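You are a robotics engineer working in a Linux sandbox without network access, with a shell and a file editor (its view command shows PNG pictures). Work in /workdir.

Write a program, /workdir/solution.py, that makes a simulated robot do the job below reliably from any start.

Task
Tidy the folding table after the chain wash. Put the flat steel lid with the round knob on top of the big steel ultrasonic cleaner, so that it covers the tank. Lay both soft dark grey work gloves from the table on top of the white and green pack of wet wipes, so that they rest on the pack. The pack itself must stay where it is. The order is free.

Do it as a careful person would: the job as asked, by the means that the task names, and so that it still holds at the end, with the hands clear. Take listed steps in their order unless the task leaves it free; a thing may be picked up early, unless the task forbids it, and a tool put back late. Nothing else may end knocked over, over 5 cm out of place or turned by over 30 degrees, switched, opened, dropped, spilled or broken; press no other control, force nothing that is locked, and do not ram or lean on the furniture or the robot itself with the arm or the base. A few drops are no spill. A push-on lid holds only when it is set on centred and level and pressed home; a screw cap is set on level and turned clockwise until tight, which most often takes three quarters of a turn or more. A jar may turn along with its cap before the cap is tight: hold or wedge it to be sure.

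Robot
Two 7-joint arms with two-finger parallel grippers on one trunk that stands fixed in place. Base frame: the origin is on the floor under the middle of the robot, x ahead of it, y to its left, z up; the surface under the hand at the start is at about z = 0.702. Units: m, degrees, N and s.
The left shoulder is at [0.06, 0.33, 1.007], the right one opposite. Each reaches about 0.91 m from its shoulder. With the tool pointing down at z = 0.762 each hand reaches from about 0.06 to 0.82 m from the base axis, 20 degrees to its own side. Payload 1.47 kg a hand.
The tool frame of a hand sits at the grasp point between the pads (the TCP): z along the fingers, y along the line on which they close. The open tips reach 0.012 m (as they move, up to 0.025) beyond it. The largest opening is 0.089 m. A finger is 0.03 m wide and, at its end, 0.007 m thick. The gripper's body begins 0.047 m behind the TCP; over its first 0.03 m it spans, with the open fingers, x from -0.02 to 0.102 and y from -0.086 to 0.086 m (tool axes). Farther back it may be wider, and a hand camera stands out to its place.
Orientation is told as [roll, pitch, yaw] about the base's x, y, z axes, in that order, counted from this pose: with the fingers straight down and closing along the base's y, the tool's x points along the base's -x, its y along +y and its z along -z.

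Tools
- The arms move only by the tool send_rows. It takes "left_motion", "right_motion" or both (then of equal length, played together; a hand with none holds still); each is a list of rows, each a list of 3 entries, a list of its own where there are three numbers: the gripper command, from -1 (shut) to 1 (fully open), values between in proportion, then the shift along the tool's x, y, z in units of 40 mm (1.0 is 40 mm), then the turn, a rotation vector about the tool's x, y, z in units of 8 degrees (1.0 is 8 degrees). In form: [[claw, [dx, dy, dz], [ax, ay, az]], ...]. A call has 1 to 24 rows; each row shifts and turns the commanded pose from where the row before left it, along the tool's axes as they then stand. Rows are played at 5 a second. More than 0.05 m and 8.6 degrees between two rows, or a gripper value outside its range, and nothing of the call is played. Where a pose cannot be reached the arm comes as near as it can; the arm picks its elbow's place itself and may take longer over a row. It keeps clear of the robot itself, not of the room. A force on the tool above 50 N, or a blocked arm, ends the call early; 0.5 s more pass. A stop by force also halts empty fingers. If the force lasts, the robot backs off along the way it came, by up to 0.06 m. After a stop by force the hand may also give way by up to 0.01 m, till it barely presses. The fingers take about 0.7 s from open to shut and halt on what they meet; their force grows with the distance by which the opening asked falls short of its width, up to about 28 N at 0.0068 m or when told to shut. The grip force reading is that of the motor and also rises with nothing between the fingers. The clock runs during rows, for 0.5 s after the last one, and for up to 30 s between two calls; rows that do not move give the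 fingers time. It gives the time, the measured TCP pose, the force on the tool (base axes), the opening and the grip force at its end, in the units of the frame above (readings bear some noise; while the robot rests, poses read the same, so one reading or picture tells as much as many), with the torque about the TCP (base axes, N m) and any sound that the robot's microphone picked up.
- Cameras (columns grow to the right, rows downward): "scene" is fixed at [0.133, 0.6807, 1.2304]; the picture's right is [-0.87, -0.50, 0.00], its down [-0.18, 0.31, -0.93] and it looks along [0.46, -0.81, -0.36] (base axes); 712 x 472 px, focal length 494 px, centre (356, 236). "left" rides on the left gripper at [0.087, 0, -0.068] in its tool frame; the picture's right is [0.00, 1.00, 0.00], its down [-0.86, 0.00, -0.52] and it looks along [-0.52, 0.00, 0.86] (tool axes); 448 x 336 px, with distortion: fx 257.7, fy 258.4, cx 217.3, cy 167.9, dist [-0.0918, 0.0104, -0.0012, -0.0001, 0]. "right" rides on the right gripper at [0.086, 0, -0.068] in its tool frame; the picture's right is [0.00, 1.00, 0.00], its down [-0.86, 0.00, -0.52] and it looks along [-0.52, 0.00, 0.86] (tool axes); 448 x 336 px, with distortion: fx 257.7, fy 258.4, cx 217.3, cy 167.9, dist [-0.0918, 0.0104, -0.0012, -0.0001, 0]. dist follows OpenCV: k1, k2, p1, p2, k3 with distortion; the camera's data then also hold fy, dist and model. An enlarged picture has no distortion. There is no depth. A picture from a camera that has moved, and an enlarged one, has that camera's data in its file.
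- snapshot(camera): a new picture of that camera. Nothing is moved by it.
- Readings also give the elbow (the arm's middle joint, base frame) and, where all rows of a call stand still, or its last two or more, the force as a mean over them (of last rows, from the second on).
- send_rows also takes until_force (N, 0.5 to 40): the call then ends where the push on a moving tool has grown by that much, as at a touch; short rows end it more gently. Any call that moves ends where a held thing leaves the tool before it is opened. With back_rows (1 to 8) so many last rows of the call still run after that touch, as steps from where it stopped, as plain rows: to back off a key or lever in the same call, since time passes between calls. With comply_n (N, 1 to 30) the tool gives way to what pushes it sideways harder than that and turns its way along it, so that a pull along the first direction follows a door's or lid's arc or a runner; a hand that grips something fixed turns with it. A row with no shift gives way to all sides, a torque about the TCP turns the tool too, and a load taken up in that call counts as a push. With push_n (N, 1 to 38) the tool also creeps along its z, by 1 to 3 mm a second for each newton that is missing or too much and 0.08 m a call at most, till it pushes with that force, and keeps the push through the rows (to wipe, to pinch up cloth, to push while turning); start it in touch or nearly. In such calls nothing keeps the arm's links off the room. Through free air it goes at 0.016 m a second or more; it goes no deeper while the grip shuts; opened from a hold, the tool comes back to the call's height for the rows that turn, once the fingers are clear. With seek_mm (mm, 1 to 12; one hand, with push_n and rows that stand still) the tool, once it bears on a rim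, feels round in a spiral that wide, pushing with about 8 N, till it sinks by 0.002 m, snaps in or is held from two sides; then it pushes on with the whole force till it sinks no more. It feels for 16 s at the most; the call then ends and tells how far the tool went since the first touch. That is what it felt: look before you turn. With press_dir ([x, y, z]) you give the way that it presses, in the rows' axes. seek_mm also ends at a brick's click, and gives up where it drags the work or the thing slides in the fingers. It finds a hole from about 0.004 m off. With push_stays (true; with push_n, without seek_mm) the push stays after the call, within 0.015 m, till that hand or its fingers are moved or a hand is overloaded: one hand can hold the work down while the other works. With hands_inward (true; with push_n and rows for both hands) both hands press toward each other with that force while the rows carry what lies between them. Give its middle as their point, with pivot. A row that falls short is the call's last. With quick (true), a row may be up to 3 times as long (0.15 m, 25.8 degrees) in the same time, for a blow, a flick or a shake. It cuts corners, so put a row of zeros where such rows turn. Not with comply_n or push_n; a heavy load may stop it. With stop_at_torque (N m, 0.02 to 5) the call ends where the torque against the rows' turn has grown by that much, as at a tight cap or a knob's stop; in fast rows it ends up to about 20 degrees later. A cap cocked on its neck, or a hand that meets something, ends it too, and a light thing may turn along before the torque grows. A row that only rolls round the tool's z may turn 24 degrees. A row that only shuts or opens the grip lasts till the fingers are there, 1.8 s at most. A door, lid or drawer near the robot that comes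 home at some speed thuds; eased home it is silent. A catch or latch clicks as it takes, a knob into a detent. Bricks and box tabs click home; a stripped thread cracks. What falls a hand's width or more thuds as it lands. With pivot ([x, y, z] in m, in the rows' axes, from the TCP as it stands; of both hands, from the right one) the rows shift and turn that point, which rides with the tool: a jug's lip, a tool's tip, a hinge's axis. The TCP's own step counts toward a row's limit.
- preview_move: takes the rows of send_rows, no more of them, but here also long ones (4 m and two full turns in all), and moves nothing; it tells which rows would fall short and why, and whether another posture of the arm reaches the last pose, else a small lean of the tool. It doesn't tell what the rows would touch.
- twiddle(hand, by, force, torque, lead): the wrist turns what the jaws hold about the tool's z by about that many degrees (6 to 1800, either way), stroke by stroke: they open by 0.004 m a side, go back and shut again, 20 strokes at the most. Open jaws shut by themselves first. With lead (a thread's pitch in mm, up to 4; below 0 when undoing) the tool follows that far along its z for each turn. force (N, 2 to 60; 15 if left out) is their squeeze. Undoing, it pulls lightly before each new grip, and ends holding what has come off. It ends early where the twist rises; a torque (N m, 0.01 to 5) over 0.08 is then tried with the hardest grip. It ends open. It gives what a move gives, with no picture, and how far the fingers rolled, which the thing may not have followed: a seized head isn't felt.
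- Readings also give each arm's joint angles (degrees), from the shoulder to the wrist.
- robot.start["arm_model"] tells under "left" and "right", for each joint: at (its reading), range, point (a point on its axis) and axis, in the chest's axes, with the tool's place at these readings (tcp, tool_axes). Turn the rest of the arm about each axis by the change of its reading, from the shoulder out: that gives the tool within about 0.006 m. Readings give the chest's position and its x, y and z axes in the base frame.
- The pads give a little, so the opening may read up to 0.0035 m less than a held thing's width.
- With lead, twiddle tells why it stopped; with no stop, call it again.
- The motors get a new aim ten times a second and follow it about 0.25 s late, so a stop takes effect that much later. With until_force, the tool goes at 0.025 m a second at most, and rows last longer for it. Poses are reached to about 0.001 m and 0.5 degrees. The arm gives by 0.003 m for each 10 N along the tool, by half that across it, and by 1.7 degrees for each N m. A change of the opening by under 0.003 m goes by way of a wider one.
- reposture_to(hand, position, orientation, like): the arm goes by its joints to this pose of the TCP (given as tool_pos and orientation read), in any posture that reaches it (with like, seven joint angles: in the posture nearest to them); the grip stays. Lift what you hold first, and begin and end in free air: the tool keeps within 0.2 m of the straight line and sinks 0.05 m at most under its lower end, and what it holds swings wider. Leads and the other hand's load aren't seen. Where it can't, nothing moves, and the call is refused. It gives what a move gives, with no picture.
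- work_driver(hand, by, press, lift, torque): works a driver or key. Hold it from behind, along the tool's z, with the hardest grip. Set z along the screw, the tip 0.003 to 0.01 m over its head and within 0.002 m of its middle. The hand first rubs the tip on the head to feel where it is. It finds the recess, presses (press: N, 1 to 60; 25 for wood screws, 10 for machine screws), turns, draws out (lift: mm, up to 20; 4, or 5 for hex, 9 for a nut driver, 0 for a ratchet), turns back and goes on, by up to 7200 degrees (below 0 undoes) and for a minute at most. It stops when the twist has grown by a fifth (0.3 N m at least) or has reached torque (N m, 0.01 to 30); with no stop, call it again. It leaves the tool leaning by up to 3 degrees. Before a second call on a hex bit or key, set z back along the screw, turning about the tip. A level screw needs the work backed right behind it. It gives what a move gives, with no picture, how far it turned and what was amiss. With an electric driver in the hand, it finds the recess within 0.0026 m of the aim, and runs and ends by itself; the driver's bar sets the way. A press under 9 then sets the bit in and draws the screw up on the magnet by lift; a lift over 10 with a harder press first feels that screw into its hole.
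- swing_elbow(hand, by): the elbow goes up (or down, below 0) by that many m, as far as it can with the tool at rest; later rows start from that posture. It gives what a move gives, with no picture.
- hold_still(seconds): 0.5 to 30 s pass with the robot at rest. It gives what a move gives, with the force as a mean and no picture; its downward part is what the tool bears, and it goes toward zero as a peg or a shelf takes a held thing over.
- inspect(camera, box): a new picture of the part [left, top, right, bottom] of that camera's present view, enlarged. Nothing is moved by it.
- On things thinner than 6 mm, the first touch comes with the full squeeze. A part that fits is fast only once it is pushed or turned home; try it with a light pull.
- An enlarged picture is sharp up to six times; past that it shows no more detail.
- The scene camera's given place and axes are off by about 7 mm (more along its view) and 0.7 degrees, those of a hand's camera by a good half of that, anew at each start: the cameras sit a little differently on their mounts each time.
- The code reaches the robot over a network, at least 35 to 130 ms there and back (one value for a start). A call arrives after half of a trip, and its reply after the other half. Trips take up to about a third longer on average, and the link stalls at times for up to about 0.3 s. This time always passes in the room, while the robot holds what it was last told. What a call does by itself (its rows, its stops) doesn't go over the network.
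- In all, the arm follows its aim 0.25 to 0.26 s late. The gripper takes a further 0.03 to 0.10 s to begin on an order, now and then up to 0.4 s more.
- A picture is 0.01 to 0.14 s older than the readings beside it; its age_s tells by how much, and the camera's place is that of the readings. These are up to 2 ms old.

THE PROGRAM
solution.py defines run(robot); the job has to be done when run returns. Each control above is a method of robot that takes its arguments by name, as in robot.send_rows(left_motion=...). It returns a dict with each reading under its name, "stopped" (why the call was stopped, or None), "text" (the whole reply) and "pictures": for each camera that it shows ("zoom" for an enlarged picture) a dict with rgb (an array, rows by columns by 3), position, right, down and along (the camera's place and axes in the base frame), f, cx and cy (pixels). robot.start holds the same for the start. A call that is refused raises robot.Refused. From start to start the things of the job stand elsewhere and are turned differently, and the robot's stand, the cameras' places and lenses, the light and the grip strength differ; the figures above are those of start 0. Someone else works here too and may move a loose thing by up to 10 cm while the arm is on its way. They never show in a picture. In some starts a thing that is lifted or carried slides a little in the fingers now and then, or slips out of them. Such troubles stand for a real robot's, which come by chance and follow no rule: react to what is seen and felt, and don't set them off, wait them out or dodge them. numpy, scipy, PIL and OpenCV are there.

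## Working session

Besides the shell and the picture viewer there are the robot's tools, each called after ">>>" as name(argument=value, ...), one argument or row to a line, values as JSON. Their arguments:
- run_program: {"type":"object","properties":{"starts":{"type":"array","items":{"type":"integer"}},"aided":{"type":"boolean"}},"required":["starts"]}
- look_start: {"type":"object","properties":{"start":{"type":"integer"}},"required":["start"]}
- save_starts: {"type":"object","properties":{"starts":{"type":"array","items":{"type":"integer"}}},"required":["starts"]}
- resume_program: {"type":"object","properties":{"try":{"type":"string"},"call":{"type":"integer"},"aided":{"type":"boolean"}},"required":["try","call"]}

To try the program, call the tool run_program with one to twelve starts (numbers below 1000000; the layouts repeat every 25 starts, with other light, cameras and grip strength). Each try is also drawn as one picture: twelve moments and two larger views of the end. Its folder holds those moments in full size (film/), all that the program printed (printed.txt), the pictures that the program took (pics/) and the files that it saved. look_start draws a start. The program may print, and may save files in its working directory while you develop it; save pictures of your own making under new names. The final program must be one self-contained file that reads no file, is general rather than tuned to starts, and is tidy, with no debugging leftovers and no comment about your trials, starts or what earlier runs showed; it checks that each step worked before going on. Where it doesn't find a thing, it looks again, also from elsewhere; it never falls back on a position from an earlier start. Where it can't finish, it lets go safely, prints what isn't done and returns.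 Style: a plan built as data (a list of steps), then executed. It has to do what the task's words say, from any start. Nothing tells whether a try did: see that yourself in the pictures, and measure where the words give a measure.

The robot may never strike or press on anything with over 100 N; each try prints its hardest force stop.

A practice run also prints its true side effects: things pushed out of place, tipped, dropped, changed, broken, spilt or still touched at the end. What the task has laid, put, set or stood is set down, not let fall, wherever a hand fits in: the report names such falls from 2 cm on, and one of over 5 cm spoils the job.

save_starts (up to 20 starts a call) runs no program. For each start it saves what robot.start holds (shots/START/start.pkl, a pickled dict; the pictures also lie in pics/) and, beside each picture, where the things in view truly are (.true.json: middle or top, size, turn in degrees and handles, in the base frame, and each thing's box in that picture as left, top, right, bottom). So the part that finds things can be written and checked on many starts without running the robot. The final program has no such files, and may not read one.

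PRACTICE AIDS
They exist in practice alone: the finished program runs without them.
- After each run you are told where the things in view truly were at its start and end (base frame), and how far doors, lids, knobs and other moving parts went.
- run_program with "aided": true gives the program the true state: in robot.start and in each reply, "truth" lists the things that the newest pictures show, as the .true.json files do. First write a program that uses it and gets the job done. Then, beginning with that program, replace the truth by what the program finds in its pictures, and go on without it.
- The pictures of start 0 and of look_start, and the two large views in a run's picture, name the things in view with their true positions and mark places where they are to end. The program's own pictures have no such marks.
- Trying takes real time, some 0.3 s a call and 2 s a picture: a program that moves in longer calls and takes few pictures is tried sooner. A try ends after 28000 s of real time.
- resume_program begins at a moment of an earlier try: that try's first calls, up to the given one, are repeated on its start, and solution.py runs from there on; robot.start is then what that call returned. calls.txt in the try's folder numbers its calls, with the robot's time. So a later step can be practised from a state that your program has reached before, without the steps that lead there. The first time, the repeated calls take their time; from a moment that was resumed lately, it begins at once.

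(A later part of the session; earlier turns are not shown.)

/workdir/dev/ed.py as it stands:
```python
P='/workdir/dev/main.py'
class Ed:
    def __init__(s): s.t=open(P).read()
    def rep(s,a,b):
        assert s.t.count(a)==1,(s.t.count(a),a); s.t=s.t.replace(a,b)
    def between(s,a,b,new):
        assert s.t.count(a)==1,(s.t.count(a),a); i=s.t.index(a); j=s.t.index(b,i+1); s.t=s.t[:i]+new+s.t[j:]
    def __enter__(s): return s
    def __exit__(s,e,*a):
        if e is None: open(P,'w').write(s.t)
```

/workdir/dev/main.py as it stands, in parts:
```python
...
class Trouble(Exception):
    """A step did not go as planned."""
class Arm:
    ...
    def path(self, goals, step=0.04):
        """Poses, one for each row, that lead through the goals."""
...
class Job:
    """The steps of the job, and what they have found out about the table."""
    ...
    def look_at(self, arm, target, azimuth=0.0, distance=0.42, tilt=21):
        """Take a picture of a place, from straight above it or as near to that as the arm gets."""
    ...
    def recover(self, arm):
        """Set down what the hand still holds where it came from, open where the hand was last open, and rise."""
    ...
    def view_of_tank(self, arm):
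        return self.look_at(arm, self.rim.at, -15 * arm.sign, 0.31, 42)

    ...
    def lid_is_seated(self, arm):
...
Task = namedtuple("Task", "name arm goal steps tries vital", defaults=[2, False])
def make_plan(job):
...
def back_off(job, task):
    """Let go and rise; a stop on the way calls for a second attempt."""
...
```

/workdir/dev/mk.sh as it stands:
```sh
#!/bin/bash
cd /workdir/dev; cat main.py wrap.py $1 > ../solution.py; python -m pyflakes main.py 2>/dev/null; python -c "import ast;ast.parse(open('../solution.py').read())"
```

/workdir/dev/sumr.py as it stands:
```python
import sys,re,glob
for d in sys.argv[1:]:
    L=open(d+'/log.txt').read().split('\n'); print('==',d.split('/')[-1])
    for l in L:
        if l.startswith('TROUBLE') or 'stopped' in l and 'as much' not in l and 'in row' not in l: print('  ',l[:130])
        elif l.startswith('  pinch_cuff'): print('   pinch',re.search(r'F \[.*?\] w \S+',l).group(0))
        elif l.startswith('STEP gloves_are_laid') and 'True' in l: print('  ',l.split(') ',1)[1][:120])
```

>>> run_program(
  starts=[2005,8007,9022,10005,11007,12022,13015,14002],
)

```text
start 2005: the program ran to its end; ended at 167 s after 93 calls; force stops 0; side effects: none; picture: runs/043_start2005/film.png
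truly, at the start (base frame, m): steel lid middle [0.483, -0.377, 0.716], turned -91.0 degrees; cleaner rim top [0.718, -0.011, 0.964], turned -88.0 degrees; work glove middle [0.506, 0.254, 0.726]; wet wipes pack middle [0.461, 0.01, 0.744], turned 92.0 degrees; work glove middle [0.501, 0.262, 0.71]; wire dipping basket middle [0.655, 0.259, 0.97], turned -90.0 degrees; wipes flap middle [0.45, 0.018, 0.791], turned to -0.0 degrees (shut 0.0, open 150.0)
truly, at the end (base frame, m): steel lid middle [0.719, -0.01, 0.969], turned 2.0 degrees; cleaner rim top [0.718, -0.011, 0.964], turned -88.0 degrees; work glove middle [0.495, 0.008, 0.799]; wet wipes pack middle [0.461, 0.01, 0.744], turned 92.0 degrees; work glove middle [0.432, 0.0, 0.81]; wire dipping basket middle [0.655, 0.259, 0.97], turned -90.0 degrees
truly, parts that move: wipes flap turns from 0 (shut) to 150 (open) degrees: -0 at the start, -0 to -0 on the way, -0 at the end; twenty-four chain link turns from 0 (shut) to 80 (open) degrees: -0 at the start, -0 to -0 on the way, -0 at the end; twenty-three chain link turns from 0 (shut) to 80 (open) degrees: 0 at the start, 0 to 0 on the way, 0 at the end; twenty-one chain link turns from 0 (shut) to 80 (open) degrees: 0 at the start, 0 to 0 on the way, 0 at the end; nineteen chain link turns from 0 (shut) to 80 (open) degrees: -0 at the start, -0 to -0 on the way, -0 at the end; seventeen chain link turns from 0 (shut) to 80 (open) degrees: -0 at the start, -0 to -0 on the way, -0 at the end; five chain link turns from 0 (shut) to 80 (open) degrees: -0 at the start, -0 to -0 on the way, -0 at the end; drain valve turns from 0 (shut) to 90 (open) degrees: -0 at the start, -0 to -0 on the way, -0 at the end
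The lid covers the tank and both gloves lie on the pack.

start 8007: the program ran to its end; ended at 206 s after 119 calls; force stops 0; side effects: none; picture: runs/043_start8007/film.png
truly, at the start (base frame, m): steel lid middle [0.608, -0.349, 0.716], turned -90.0 degrees; cleaner rim top [0.718, -0.061, 0.964], turned -88.0 degrees; work glove middle [0.506, 0.204, 0.726]; wet wipes pack middle [0.342, 0.034, 0.744], turned -101.0 degrees; work glove middle [0.501, 0.212, 0.71]; wire dipping basket middle [0.655, 0.209, 0.97], turned -90.0 degrees; wipes flap middle [0.351, 0.024, 0.791], turned to -0.0 degrees (shut 0.0, open 150.0); dome lid middle [0.655, 0.209, 0.833], turned -90.0 degrees
truly, at the end (base frame, m): steel lid middle [0.718, -0.061, 0.969], turned 2.0 degrees; work glove middle [0.379, 0.024, 0.8]; wet wipes pack middle [0.342, 0.034, 0.744], turned -101.0 degrees; work glove middle [0.316, 0.031, 0.81]; wire dipping basket middle [0.655, 0.209, 0.97], turned -90.0 degrees
truly, parts that move: wipes flap turns from 0 (shut) to 150 (open) degrees: -0 at the start, -0 to -0 on the way, -0 at the end; time button slides from 0 (shut) to 2 (open) mm: -0 at the start, -0 to -0 on the way, -0 at the end; run button slides from 0 (shut) to 2 (open) mm: -0 at the start, -0 to -0 on the way, -0 at the end; fifteen chain link turns from 0 (shut) to 80 (open) degrees: -0 at the start, -0 to -0 on the way, -0 at the end; seventeen chain link turns from 0 (shut) to 80 (open) degrees: -0 at the start, -0 to -0 on the way, -0 at the end; nineteen chain link turns from 0 (shut) to 80 (open) degrees: -0 at the start, -0 to -0 on the way, -0 at the end; thirteen chain link turns from 0 (shut) to 80 (open) degrees: -0 at the start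, -0 to -0 on the way, -0 at the end; twenty-one chain link turns from 0 (shut) to 80 (open) degrees: 0 at the start, 0 to 0 on the way, 0 at the end
The lid covers the tank and both gloves lie on the pack.

start 9022: the program ran to its end; ended at 211 s after 120 calls; force stops 0; side effects: none; picture: runs/043_start9022/film.png
truly, at the start (base frame, m): steel lid middle [0.413, -0.376, 0.716], turned 92.0 degrees; cleaner rim top [0.718, 0.039, 0.964], turned -88.0 degrees; work glove middle [0.506, 0.304, 0.726]; wet wipes pack middle [0.336, 0.112, 0.744], turned 85.0 degrees; work glove middle [0.501, 0.312, 0.71]; wipes flap middle [0.326, 0.121, 0.791], turned to -0.0 degrees (shut 0.0, open 150.0); wire dipping basket middle [0.655, 0.309, 0.97], turned -90.0 degrees
truly, at the end (base frame, m): steel lid middle [0.718, 0.04, 0.969], turned -178.0 degrees; cleaner rim top [0.718, 0.039, 0.964], turned -88.0 degrees; work glove middle [0.37, 0.106, 0.799]; wet wipes pack middle [0.336, 0.112, 0.744], turned 85.0 degrees; work glove middle [0.305, 0.106, 0.809]; wire dipping basket middle [0.655, 0.309, 0.97], turned -90.0 degrees; wipes flap middle [0.326, 0.121, 0.791], turned to -0.0 degrees (shut 0.0, open 150.0)
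truly, parts that move: wipes flap turns from 0 (shut) to 150 (open) degrees: -0 at the start, -0 to -0 on the way, -0 at the end; twenty-four chain link turns from 0 (shut) to 80 (open) degrees: -0 at the start, -0 to -0 on the way, -0 at the end; twenty-three chain link turns from 0 (shut) to 80 (open) degrees: 0 at the start, 0 to 0 on the way, 0 at the end; twenty-one chain link turns from 0 (shut) to 80 (open) degrees: 0 at the start, 0 to 0 on the way, 0 at the end; nineteen chain link turns from 0 (shut) to 80 (open) degrees: -0 at the start, -0 to -0 on the way, -0 at the end; seventeen chain link turns from 0 (shut) to 80 (open) degrees: -0 at the start, -0 to -0 on the way, -0 at the end; three chain link turns from 0 (shut) to 80 (open) degrees: -0 at the start, -0 to -0 on the way, -0 at the end; five chain link turns from 0 (shut) to 80 (open) degrees: -0 at the start, -0 to -0 on the way, -0 at the end
The lid covers the tank and both gloves lie on the pack.

start 10005: the program ran to its end; ended at 157 s after 93 calls; force stops 0; side effects: none; picture: runs/043_start10005/film.png
truly, at the start (base frame, m): steel lid middle [0.483, -0.377, 0.716], turned -91.0 degrees; cleaner rim top [0.718, -0.011, 0.964], turned -88.0 degrees; work glove middle [0.506, 0.254, 0.726]; wet wipes pack middle [0.461, 0.01, 0.744], turned 92.0 degrees; work glove middle [0.501, 0.262, 0.71]; wipes flap middle [0.45, 0.017, 0.791], turned to -0.0 degrees (shut 0.0, open 150.0); wire dipping basket middle [0.655, 0.259, 0.97], turned -90.0 degrees; dome lid middle [0.655, 0.259, 0.833], turned -90.0 degrees; heat button middle [0.631, 0.057, 0.802], slid to -0.0 (shut 0.0, open 0.002); temperature button middle [0.632, 0.019, 0.802], slid to -0.0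 (shut 0.0, open 0.002)
truly, at the end (base frame, m): steel lid middle [0.719, -0.012, 0.969], turned 2.0 degrees; cleaner rim top [0.718, -0.011, 0.964], turned -88.0 degrees; work glove middle [0.499, 0.013, 0.799]; wet wipes pack middle [0.461, 0.01, 0.744], turned 92.0 degrees; work glove middle [0.434, 0.005, 0.81]; wire dipping basket middle [0.655, 0.259, 0.97], turned -90.0 degrees
truly, parts that move: wipes flap turns from 0 (shut) to 150 (open) degrees: -0 at the start, -0 to -0 on the way, -0 at the end; heat button slides from 0 (shut) to 2 (open) mm: -0 at the start, -0 to -0 on the way, -0 at the end; temperature button slides from 0 (shut) to 2 (open) mm: -0 at the start, -0 to -0 on the way, -0 at the end; twenty-four chain link turns from 0 (shut) to 80 (open) degrees: -0 at the start, -0 to -0 on the way, -0 at the end; twenty-three chain link turns from 0 (shut) to 80 (open) degrees: 0 at the start, 0 to 0 on the way, 0 at the end; twenty-one chain link turns from 0 (shut) to 80 (open) degrees: 0 at the start, 0 to 0 on the way, 0 at the end; nineteen chain link turns from 0 (shut) to 80 (open) degrees: -0 at the start, -0 to -0 on the way, -0 at the end; seventeen chain link turns from 0 (shut) to 80 (open) degrees: -0 at the start, -0 to -0 on the way, -0 at the end
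The lid covers the tank and both gloves lie on the pack.

start 11007: the program ran to its end; ended at 248 s after 138 calls; force stops 0; side effects: none; picture: runs/043_start11007/film.png
truly, at the start (base frame, m): steel lid middle [0.608, -0.35, 0.716], turned -90.0 degrees; cleaner rim top [0.718, -0.061, 0.964], turned -88.0 degrees; work glove middle [0.506, 0.204, 0.726]; wet wipes pack middle [0.342, 0.034, 0.744], turned -101.0 degrees; work glove middle [0.501, 0.212, 0.71]; wipes flap middle [0.351, 0.024, 0.791], turned to -0.0 degrees (shut 0.0, open 150.0); wire dipping basket middle [0.655, 0.209, 0.97], turned -90.0 degrees; dome lid middle [0.655, 0.209, 0.833], turned -90.0 degrees
truly, at the end (base frame, m): steel lid middle [0.718, -0.062, 0.969], turned 2.0 degrees; cleaner rim top [0.718, -0.061, 0.964], turned -88.0 degrees; work glove middle [0.378, 0.024, 0.8]; wet wipes pack middle [0.342, 0.034, 0.744], turned -101.0 degrees; work glove middle [0.316, 0.032, 0.81]; wire dipping basket middle [0.655, 0.209, 0.97], turned -90.0 degrees
truly, parts that move: wipes flap turns from 0 (shut) to 150 (open) degrees: -0 at the start, -0 to -0 on the way, -0 at the end; drain valve turns from 0 (shut) to 90 (open) degrees: -0 at the start, -0 to -0 on the way, 0 at the end; time button slides from 0 (shut) to 2 (open) mm: -0 at the start, -0 to -0 on the way, -0 at the end; run button slides from 0 (shut) to 2 (open) mm: -0 at the start, -0 to -0 on the way, -0 at the end; fifteen chain link turns from 0 (shut) to 80 (open) degrees: -0 at the start, -0 to -0 on the way, -0 at the end; seventeen chain link turns from 0 (shut) to 80 (open) degrees: -0 at the start, -0 to -0 on the way, -0 at the end; nineteen chain link turns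 from 0 (shut) to 80 (open) degrees: -0 at the start, -0 to -0 on the way, -0 at the end; thirteen chain link turns from 0 (shut) to 80 (open) degrees: -0 at the start, -0 to -0 on the way, -0 at the end
put the lid on the cleaner: stopped in row 6 (right hand): the held thing left the tool; the commanded pose is now the measured one
The lid covers the tank and both gloves lie on the pack.

start 12022: the program ran to its end; ended at 207 s after 119 calls; force stops 0; side effects: none; picture: runs/043_start12022/film.png
truly, at the start (base frame, m): steel lid middle [0.413, -0.376, 0.716], turned 92.0 degrees; cleaner rim top [0.718, 0.039, 0.964], turned -88.0 degrees; work glove middle [0.506, 0.304, 0.726]; wet wipes pack middle [0.336, 0.112, 0.744], turned 85.0 degrees; work glove middle [0.501, 0.312, 0.71]; wipes flap middle [0.326, 0.121, 0.791], turned to -0.0 degrees (shut 0.0, open 150.0); wire dipping basket middle [0.655, 0.309, 0.97], turned -90.0 degrees
truly, at the end (base frame, m): steel lid middle [0.719, 0.038, 0.969], turned -178.0 degrees; cleaner rim top [0.718, 0.039, 0.964], turned -88.0 degrees; work glove middle [0.374, 0.104, 0.799]; wet wipes pack middle [0.336, 0.112, 0.744], turned 85.0 degrees; work glove middle [0.306, 0.109, 0.808]; wire dipping basket middle [0.655, 0.309, 0.97], turned -90.0 degrees; wipes flap middle [0.326, 0.121, 0.791], turned to -0.0 degrees (shut 0.0, open 150.0)
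truly, parts that move: wipes flap turns from 0 (shut) to 150 (open) degrees: -0 at the start, -0 to -0 on the way, -0 at the end; twenty-four chain link turns from 0 (shut) to 80 (open) degrees: -0 at the start, -0 to -0 on the way, -0 at the end; twenty-three chain link turns from 0 (shut) to 80 (open) degrees: 0 at the start, 0 to 0 on the way, 0 at the end; twenty-one chain link turns from 0 (shut) to 80 (open) degrees: 0 at the start, 0 to 0 on the way, 0 at the end; nineteen chain link turns from 0 (shut) to 80 (open) degrees: -0 at the start, -0 to -0 on the way, -0 at the end; seventeen chain link turns from 0 (shut) to 80 (open) degrees: -0 at the start, -0 to -0 on the way, -0 at the end; three chain link turns from 0 (shut) to 80 (open) degrees: -0 at the start, -0 to -0 on the way, -0 at the end; five chain link turns from 0 (shut) to 80 (open) degrees: -0 at the start, -0 to -0 on the way, -0 at the end
The lid covers the tank and both gloves lie on the pack.

start 13015: the program ran to its end; ended at 199 s after 107 calls; force stops 0; side effects: none; picture: runs/043_start13015/film.png
truly, at the start (base frame, m): steel lid middle [0.488, -0.417, 0.716], turned -179.0 degrees; cleaner rim top [0.718, -0.061, 0.964], turned -88.0 degrees; work glove middle [0.506, 0.204, 0.726]; wet wipes pack middle [0.521, -0.047, 0.744], turned -88.0 degrees; work glove middle [0.501, 0.212, 0.71]; wire dipping basket middle [0.655, 0.209, 0.97], turned -90.0 degrees
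truly, at the end (base frame, m): steel lid middle [0.718, -0.06, 0.969], turned -178.0 degrees; cleaner rim top [0.718, -0.061, 0.964], turned -88.0 degrees; work glove middle [0.549, -0.044, 0.8]; wet wipes pack middle [0.521, -0.047, 0.744], turned -88.0 degrees; work glove middle [0.495, -0.059, 0.812]; wire dipping basket middle [0.655, 0.209, 0.97], turned -90.0 degrees
truly, parts that move: twenty-four chain link turns from 0 (shut) to 80 (open) degrees: -0 at the start, -0 to -0 on the way, -0 at the end; twenty-three chain link turns from 0 (shut) to 80 (open) degrees: 0 at the start, 0 to 0 on the way, 0 at the end; twenty-one chain link turns from 0 (shut) to 80 (open) degrees: 0 at the start, 0 to 0 on the way, 0 at the end; nineteen chain link turns from 0 (shut) to 80 (open) degrees: -0 at the start, -0 to -0 on the way, -0 at the end; seventeen chain link turns from 0 (shut) to 80 (open) degrees: -0 at the start, -0 to -0 on the way, -0 at the end; fifteen chain link turns from 0 (shut) to 80 (open) degrees: -0 at the start, -0 to -0 on the way, -0 at the end; three chain link turns from 0 (shut) to 80 (open) degrees: -0 at the start, -0 to -0 on the way, -0 at the end; five chain link turns from 0 (shut) to 80 (open) degrees: -0 at the start, -0 to -0 on the way, -0 at the end
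The lid covers the tank and both gloves lie on the pack.

start 14002: the program ran to its end; ended at 174 s after 96 calls; force stops 0; side effects: none; picture: runs/043_start14002/film.png
truly, at the start (base frame, m): steel lid middle [0.449, -0.467, 0.716], turned 79.0 degrees; cleaner rim top [0.718, -0.061, 0.964], turned -88.0 degrees; work glove middle [0.506, 0.204, 0.726]; wet wipes pack middle [0.521, -0.047, 0.744], turned -88.0 degrees; work glove middle [0.501, 0.212, 0.71]; wire dipping basket middle [0.655, 0.209, 0.97], turned -90.0 degrees; wipes flap middle [0.532, -0.055, 0.791], turned to -0.0 degrees (shut 0.0, open 150.0); dome lid middle [0.655, 0.209, 0.833], turned -90.0 degrees; heat button middle [0.631, 0.007, 0.802], slid to -0.0 (shut 0.0, open 0.002); time button middle [0.635, -0.125, 0.802], slid to -0.0 (shut 0.0, open 0.002)
truly, at the end (base frame, m): steel lid middle [0.718, -0.063, 0.969], turned -178.0 degrees; cleaner rim top [0.718, -0.061, 0.964], turned -88.0 degrees; work glove middle [0.549, -0.042, 0.8]; wet wipes pack middle [0.521, -0.047, 0.744], turned -88.0 degrees; work glove middle [0.492, -0.057, 0.81]; wire dipping basket middle [0.655, 0.209, 0.97], turned -90.0 degrees
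truly, parts that move: wipes flap turns from 0 (shut) to 150 (open) degrees: -0 at the start, -0 to -0 on the way, -0 at the end; heat button slides from 0 (shut) to 2 (open) mm: -0 at the start, -0 to -0 on the way, -0 at the end; time button slides from 0 (shut) to 2 (open) mm: -0 at the start, -0 to -0 on the way, -0 at the end; twenty-four chain link turns from 0 (shut) to 80 (open) degrees: -0 at the start, -0 to -0 on the way, -0 at the end; twenty-three chain link turns from 0 (shut) to 80 (open) degrees: 0 at the start, 0 to 0 on the way, 0 at the end; twenty-one chain link turns from 0 (shut) to 80 (open) degrees: 0 at the start, 0 to 0 on the way, 0 at the end; nineteen chain link turns from 0 (shut) to 80 (open) degrees: -0 at the start, -0 to -0 on the way, -0 at the end; seventeen chain link turns from 0 (shut) to 80 (open) degrees: -0 at the start, -0 to -0 on the way, -0 at the end
The lid covers the tank and both gloves lie on the pack.
```

View /workdir/runs/043_start11007/film.png

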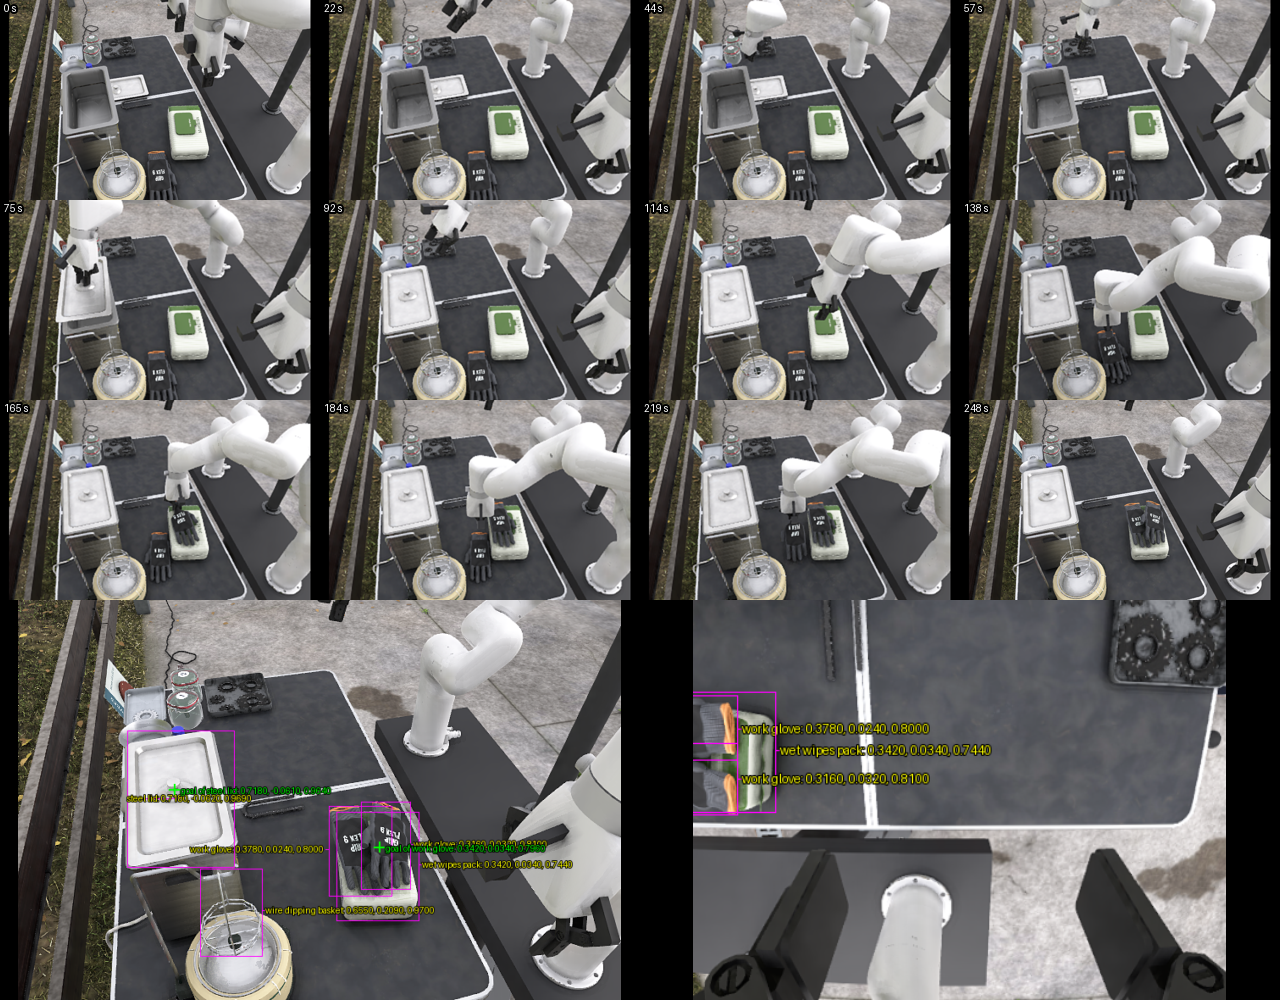

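```bash
cd /workdir/dev; cp main.py ../solution_clean_v7.py; python sumr.py ../runs/043_* | grep -E "pinch|TROUBLE" | sed 's/.*F \[[^,]*, [^,]*, //' | tr '\n' ';'; echo; for d in 043_start11007 039_start2005; do grep -B7 -A12 "TROUBLE carry_lid" ../runs/$d/log.txt | grep -vE "look_at|pic " | cut -c1-210; echo; done
```

```text
2.4] w 0.0133;2.7] w 0.0124;   TROUBLE carry_lid stopped in row 6 (right hand): the held thing left the tool; the commanded pose is now the measured one;-0.4] w 0.0123;2.8] w 0.0128;1.0] w 0.0157;0.5] w 0.0145;3.7] w 0.0126;3.9] w 0.0124;0.8] w 0.0123;0.1] w 0.0122;1.4] w 0.0128;3.3] w 0.0121;0.8] w 0.0132;2.6] w 0.0127;-0.3] w 0.013;4.0] w 0.0128;
  grasp_lid 12 t 38.2 [605.4, -346.1, 740.1] [0.4, 16.2, 135.1] F [-0.7, -0.5, -0.4] w 0.0548  
  grasp_lid 4 t 40.2 [605.1, -346.6, 740.0] [0.4, 16.2, 135.1] F [-0.6, -0.3, 1.0] w 0.0234  
STEP grasp_lid lid=([608.6, -350.2, 711.3], 0.2, 0.3)
  carry_lid 3 t 41.6 [604.6, -346.7, 779.7] [0.5, 16.2, 135.1] F [0.1, -1.5, -2.5] w 0.0234  
  carry_lid 6 t 43.7 [606.0, -347.9, 919.7] [0.1, 16.4, 135.0] F [0.1, 0.1, 2.0] w 0.0003 stopped in row 6 (right hand): the held thing left the tool; the commanded pose is now the 
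TROUBLE carry_lid stopped in row 6 (right hand): the held thing left the tool; the commanded pose is now the measured one
  recover 6 t 47.8 [605.6, -347.3, 1037.9] [0.3, 16.3, 135.1] F [0.4, 0.3, -0.4] w 0.0003  
STEP recover
STEP lid_is_seated lid=([608.6, -350.2, 711.3], 0.2, 0.3) False
STEP find_lid lid=([611.3, -346.8, 710.3], 178.3, 0.8)
STEP choose_knob_grip [([2.8, -2.8, 28.0], 135.0, 16.0), ([717.5, -62.3, 965.0], -87.8, 0.0)]

  grasp_lid 12 t 61.2 [420.0, -307.4, 738.2] [0.0, 20.4, 134.3] F [0.5, -0.4, -0.4] w 0.0547  
  grasp_lid 4 t 63.4 [419.9, -306.8, 739.7] [-0.1, 20.2, 134.4] F [-1.7, 0.8, 8.1] w 0.0234  
STEP grasp_lid lid=([421.8, -310.1, 711.0], -0.7, 0.3)
  carry_lid 3 t 64.7 [419.6, -307.3, 778.6] [-0.1, 20.3, 134.3] F [0.1, -0.6, -2.4] w 0.0234  
  carry_lid 6 t 67.3 [419.7, -307.7, 928.2] [-0.1, 20.3, 134.3] F [0.1, -0.9, -0.1] w 0.0 stopped in row 6 (right hand): the held thing left the tool; the commanded pose is now the thud 
TROUBLE carry_lid stopped in row 6 (right hand): the held thing left the tool; the commanded pose is now the measured one
  recover 6 t 71.3 [418.0, -308.2, 1048.2] [-0.1, 20.3, 134.3] F [0.8, -0.5, 0.1] w 0.0  
STEP recover
STEP lid_is_seated lid=([421.8, -310.1, 711.0], -0.7, 0.3) False
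STEP find_lid lid=([421.5, -310.4, 711.4], 178.2, 0.4)
STEP choose_knob_grip [([2.8, -2.8, 28.0], 135.0, 20.0), ([718.0, -11.3, 965.2], -88.4, 0.0)]
```

```bash
cd /workdir/dev; rm ../solution_clean_v7.py; cat > /tmp/e.py <<'E'
import sys; sys.path.insert(0,'/workdir/dev')
from ed import Ed
with Ed() as e:
    e.rep('''                  (self.width + shares[:-1] * (opening - self.width)).tolist())
''','''                  (self.width + shares[:-1] * (opening - self.width)).tolist())
        if self.width < opening / 2:
            raise Trouble(f"the {self.side} fingers do not open")
''')
    e.rep('''        Task("put the lid on the cleaner", right, partial(job.lid_is_seated, right), cover_tank, 7),
''','''        put_lid,
''')
    e.rep('''        Task("leave the lid on the cleaner", right, partial(job.lid_is_seated, right), cover_tank, 3),
''','''        put_lid,
''')
    e.rep('''    cover_tank = [job.find_lid, job.grasp_lid, job.carry_lid, job.seat_lid]
''','''    put_lid = Task("put the lid on the cleaner", right, job.lid_is_seated,
                   [job.find_lid, job.grasp_lid, job.carry_lid, job.seat_lid], 7)
    lay_gloves = Task("lay both gloves on the pack", left, job.gloves_are_laid,
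                      [job.find_glove, job.make_room, job.straddle_cuff, job.pinch_cuff, job.lift_glove, job.lay_glove],
                      14)
''')
    e.rep('''        Task("lay both gloves on the pack", left, job.gloves_are_laid,
             [job.find_glove, job.make_room, job.straddle_cuff, job.pinch_cuff, job.lift_glove, job.lay_glove], 14),
''','''        lay_gloves,
''')
    e.rep('''def make_plan(job):
''','''def make_plan(job):
    """The tasks in their order. One whose goal already holds is only checked, as the lid is at the end."""
''')
    e.rep('''    def lid_is_seated(self, arm):
        if self.held_lid is None:
            return False
        view = self.view_of_tank(arm)
''','''    def lid_is_seated(self):
        if self.held_lid is None:
            return False
        view = self.view_of_tank()
''')
    e.rep('''    def view_of_tank(self, arm):
        return self.look_at(arm, self.rim.at, -15 * arm.sign, 0.31, 42)
''','''    def view_of_tank(self):
        return self.look_at(self.right, self.rim.at, 15, 0.31, 42)
''')
    e.t=e.t.replace("self.view_of_tank(self.right)","self.view_of_tank()")
    i=e.t.index('def back_off(job, task):')
    e.t=e.t[:i]+'''def back_off(job, task):
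    """Let go and rise; tell whether the hand came free."""
    for _ in range(3):
        try:
            job.recover(task.arm)
            return True
        except Trouble as trouble:
            print(f"{task.name}: while letting go, {trouble}")
    return False


def carry_out(job, task):
    """Go through a task's steps till its goal is seen to hold."""
    for tries_left in range(task.tries, -1, -1):
        try:
            if task.goal():
                return True
            for step in task.steps if tries_left else []:
                step()
        except Trouble as trouble:
            print(f"{task.name}: {trouble}")
            if not back_off(job, task):
                break
    return False


def run(robot):
    job = Job(robot)
    plan = make_plan(job)
    done = {task.name: False for task in plan}
    for task in plan:
        done[task.name] = carry_out(job, task)
        if task.vital and not done[task.name]:
            break
    if all(done.values()):
        print("The lid covers the tank and both gloves lie on the pack.")
    else:
        print("Not done: " + "; ".join(name for name in done if not done[name]))
'''
E
python /tmp/e.py; ./mk.sh 2>/dev/null; tail -78 main.py | head -36; awk 'length>120' main.py; ls ../shots | wc -l
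```

```text
        if arm.feel(release, force=2.5):
            arm.move(arm.pose.shifted(0.004 * UP), step=0.002)
        if arm.width < 0.002:
            raise Trouble("the cuff has slipped out of the fingers")
        arm.release(FULL_OPENING)
        arm.move(arm.pose.shifted(0.09 * UP), step=0.015)


# ------------------------------------------------------------------ the plan

Task = namedtuple("Task", "name arm goal steps tries vital", defaults=[2, False])


def make_plan(job):
    """The tasks in their order. One whose goal already holds is only checked, as the lid is at the end."""
    left, right = job.left, job.right
    put_lid = Task("put the lid on the cleaner", right, job.lid_is_seated,
                   [job.find_lid, job.grasp_lid, job.carry_lid, job.seat_lid], 7)
    lay_gloves = Task("lay both gloves on the pack", left, job.gloves_are_laid,
                      [job.find_glove, job.make_room, job.straddle_cuff, job.pinch_cuff, job.lift_glove, job.lay_glove],
                      14)
    park_left = Task("take the left hand away", left, left.is_parked, [partial(job.park, left)])
    park_right = Task("take the right hand away", right, right.is_parked, [partial(job.park, right)])
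    return [
        Task("find the pack", left, lambda: job.pack, [job.find_pack]),
        park_left,
        Task("calibrate the right camera", right, lambda: right.mount.any(), [job.calibrate_right_camera], 3),
        Task("find the cleaner", right, lambda: job.rim, [job.find_cleaner], 3, vital=True),
        put_lid,
        park_right,
        Task("calibrate the left camera", left, lambda: left.mount.any(), [job.calibrate_left_camera]),
        Task("find the pot", left, lambda: job.pot, [job.find_pot]),
        Task("find the pack", left, lambda: job.pack, [job.find_pack], vital=True),
        lay_gloves,
        park_left,
        put_lid,
                    options.append((tilt + 0.15 * arm.twist(take) + 0.03 * arm.twist(put) + 1500 * crowding, grip, seat))
25
```

>>> save_starts(
  starts=[500,501,502,503,504,505,506,507,508,509,510,511,512,513,514,515,516,517,518,519],
)

```text
shots/500: start.pkl, pics/000_scene.true.json, pics/000_right.true.json, pics/000_left.true.json
shots/501: start.pkl, pics/000_scene.true.json, pics/000_right.true.json, pics/000_left.true.json
shots/502: start.pkl, pics/000_scene.true.json, pics/000_right.true.json, pics/000_left.true.json
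shots/503: start.pkl, pics/000_scene.true.json, pics/000_right.true.json, pics/000_left.true.json
shots/504: start.pkl, pics/000_scene.true.json, pics/000_right.true.json, pics/000_left.true.json
shots/505: start.pkl, pics/000_scene.true.json, pics/000_right.true.json, pics/000_left.true.json
shots/506: start.pkl, pics/000_scene.true.json, pics/000_right.true.json, pics/000_left.true.json
shots/507: start.pkl, pics/000_scene.true.json, pics/000_right.true.json, pics/000_left.true.json
shots/508: start.pkl, pics/000_scene.true.json, pics/000_right.true.json, pics/000_left.true.json
shots/509: start.pkl, pics/000_scene.true.json, pics/000_right.true.json, pics/000_left.true.json
shots/510: start.pkl, pics/000_scene.true.json, pics/000_right.true.json, pics/000_left.true.json
shots/511: start.pkl, pics/000_scene.true.json, pics/000_right.true.json, pics/000_left.true.json
shots/512: start.pkl, pics/000_scene.true.json, pics/000_right.true.json, pics/000_left.true.json
shots/513: start.pkl, pics/000_scene.true.json, pics/000_right.true.json, pics/000_left.true.json
shots/514: start.pkl, pics/000_scene.true.json, pics/000_right.true.json, pics/000_left.true.json
shots/515: start.pkl, pics/000_scene.true.json, pics/000_right.true.json, pics/000_left.true.json
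shots/516: start.pkl, pics/000_scene.true.json, pics/000_right.true.json, pics/000_left.true.json
shots/517: start.pkl, pics/000_scene.true.json, pics/000_right.true.json, pics/000_left.true.json
shots/518: start.pkl, pics/000_scene.true.json, pics/000_right.true.json, pics/000_left.true.json
shots/519: start.pkl, pics/000_scene.true.json, pics/000_right.true.json, pics/000_left.true.json
```

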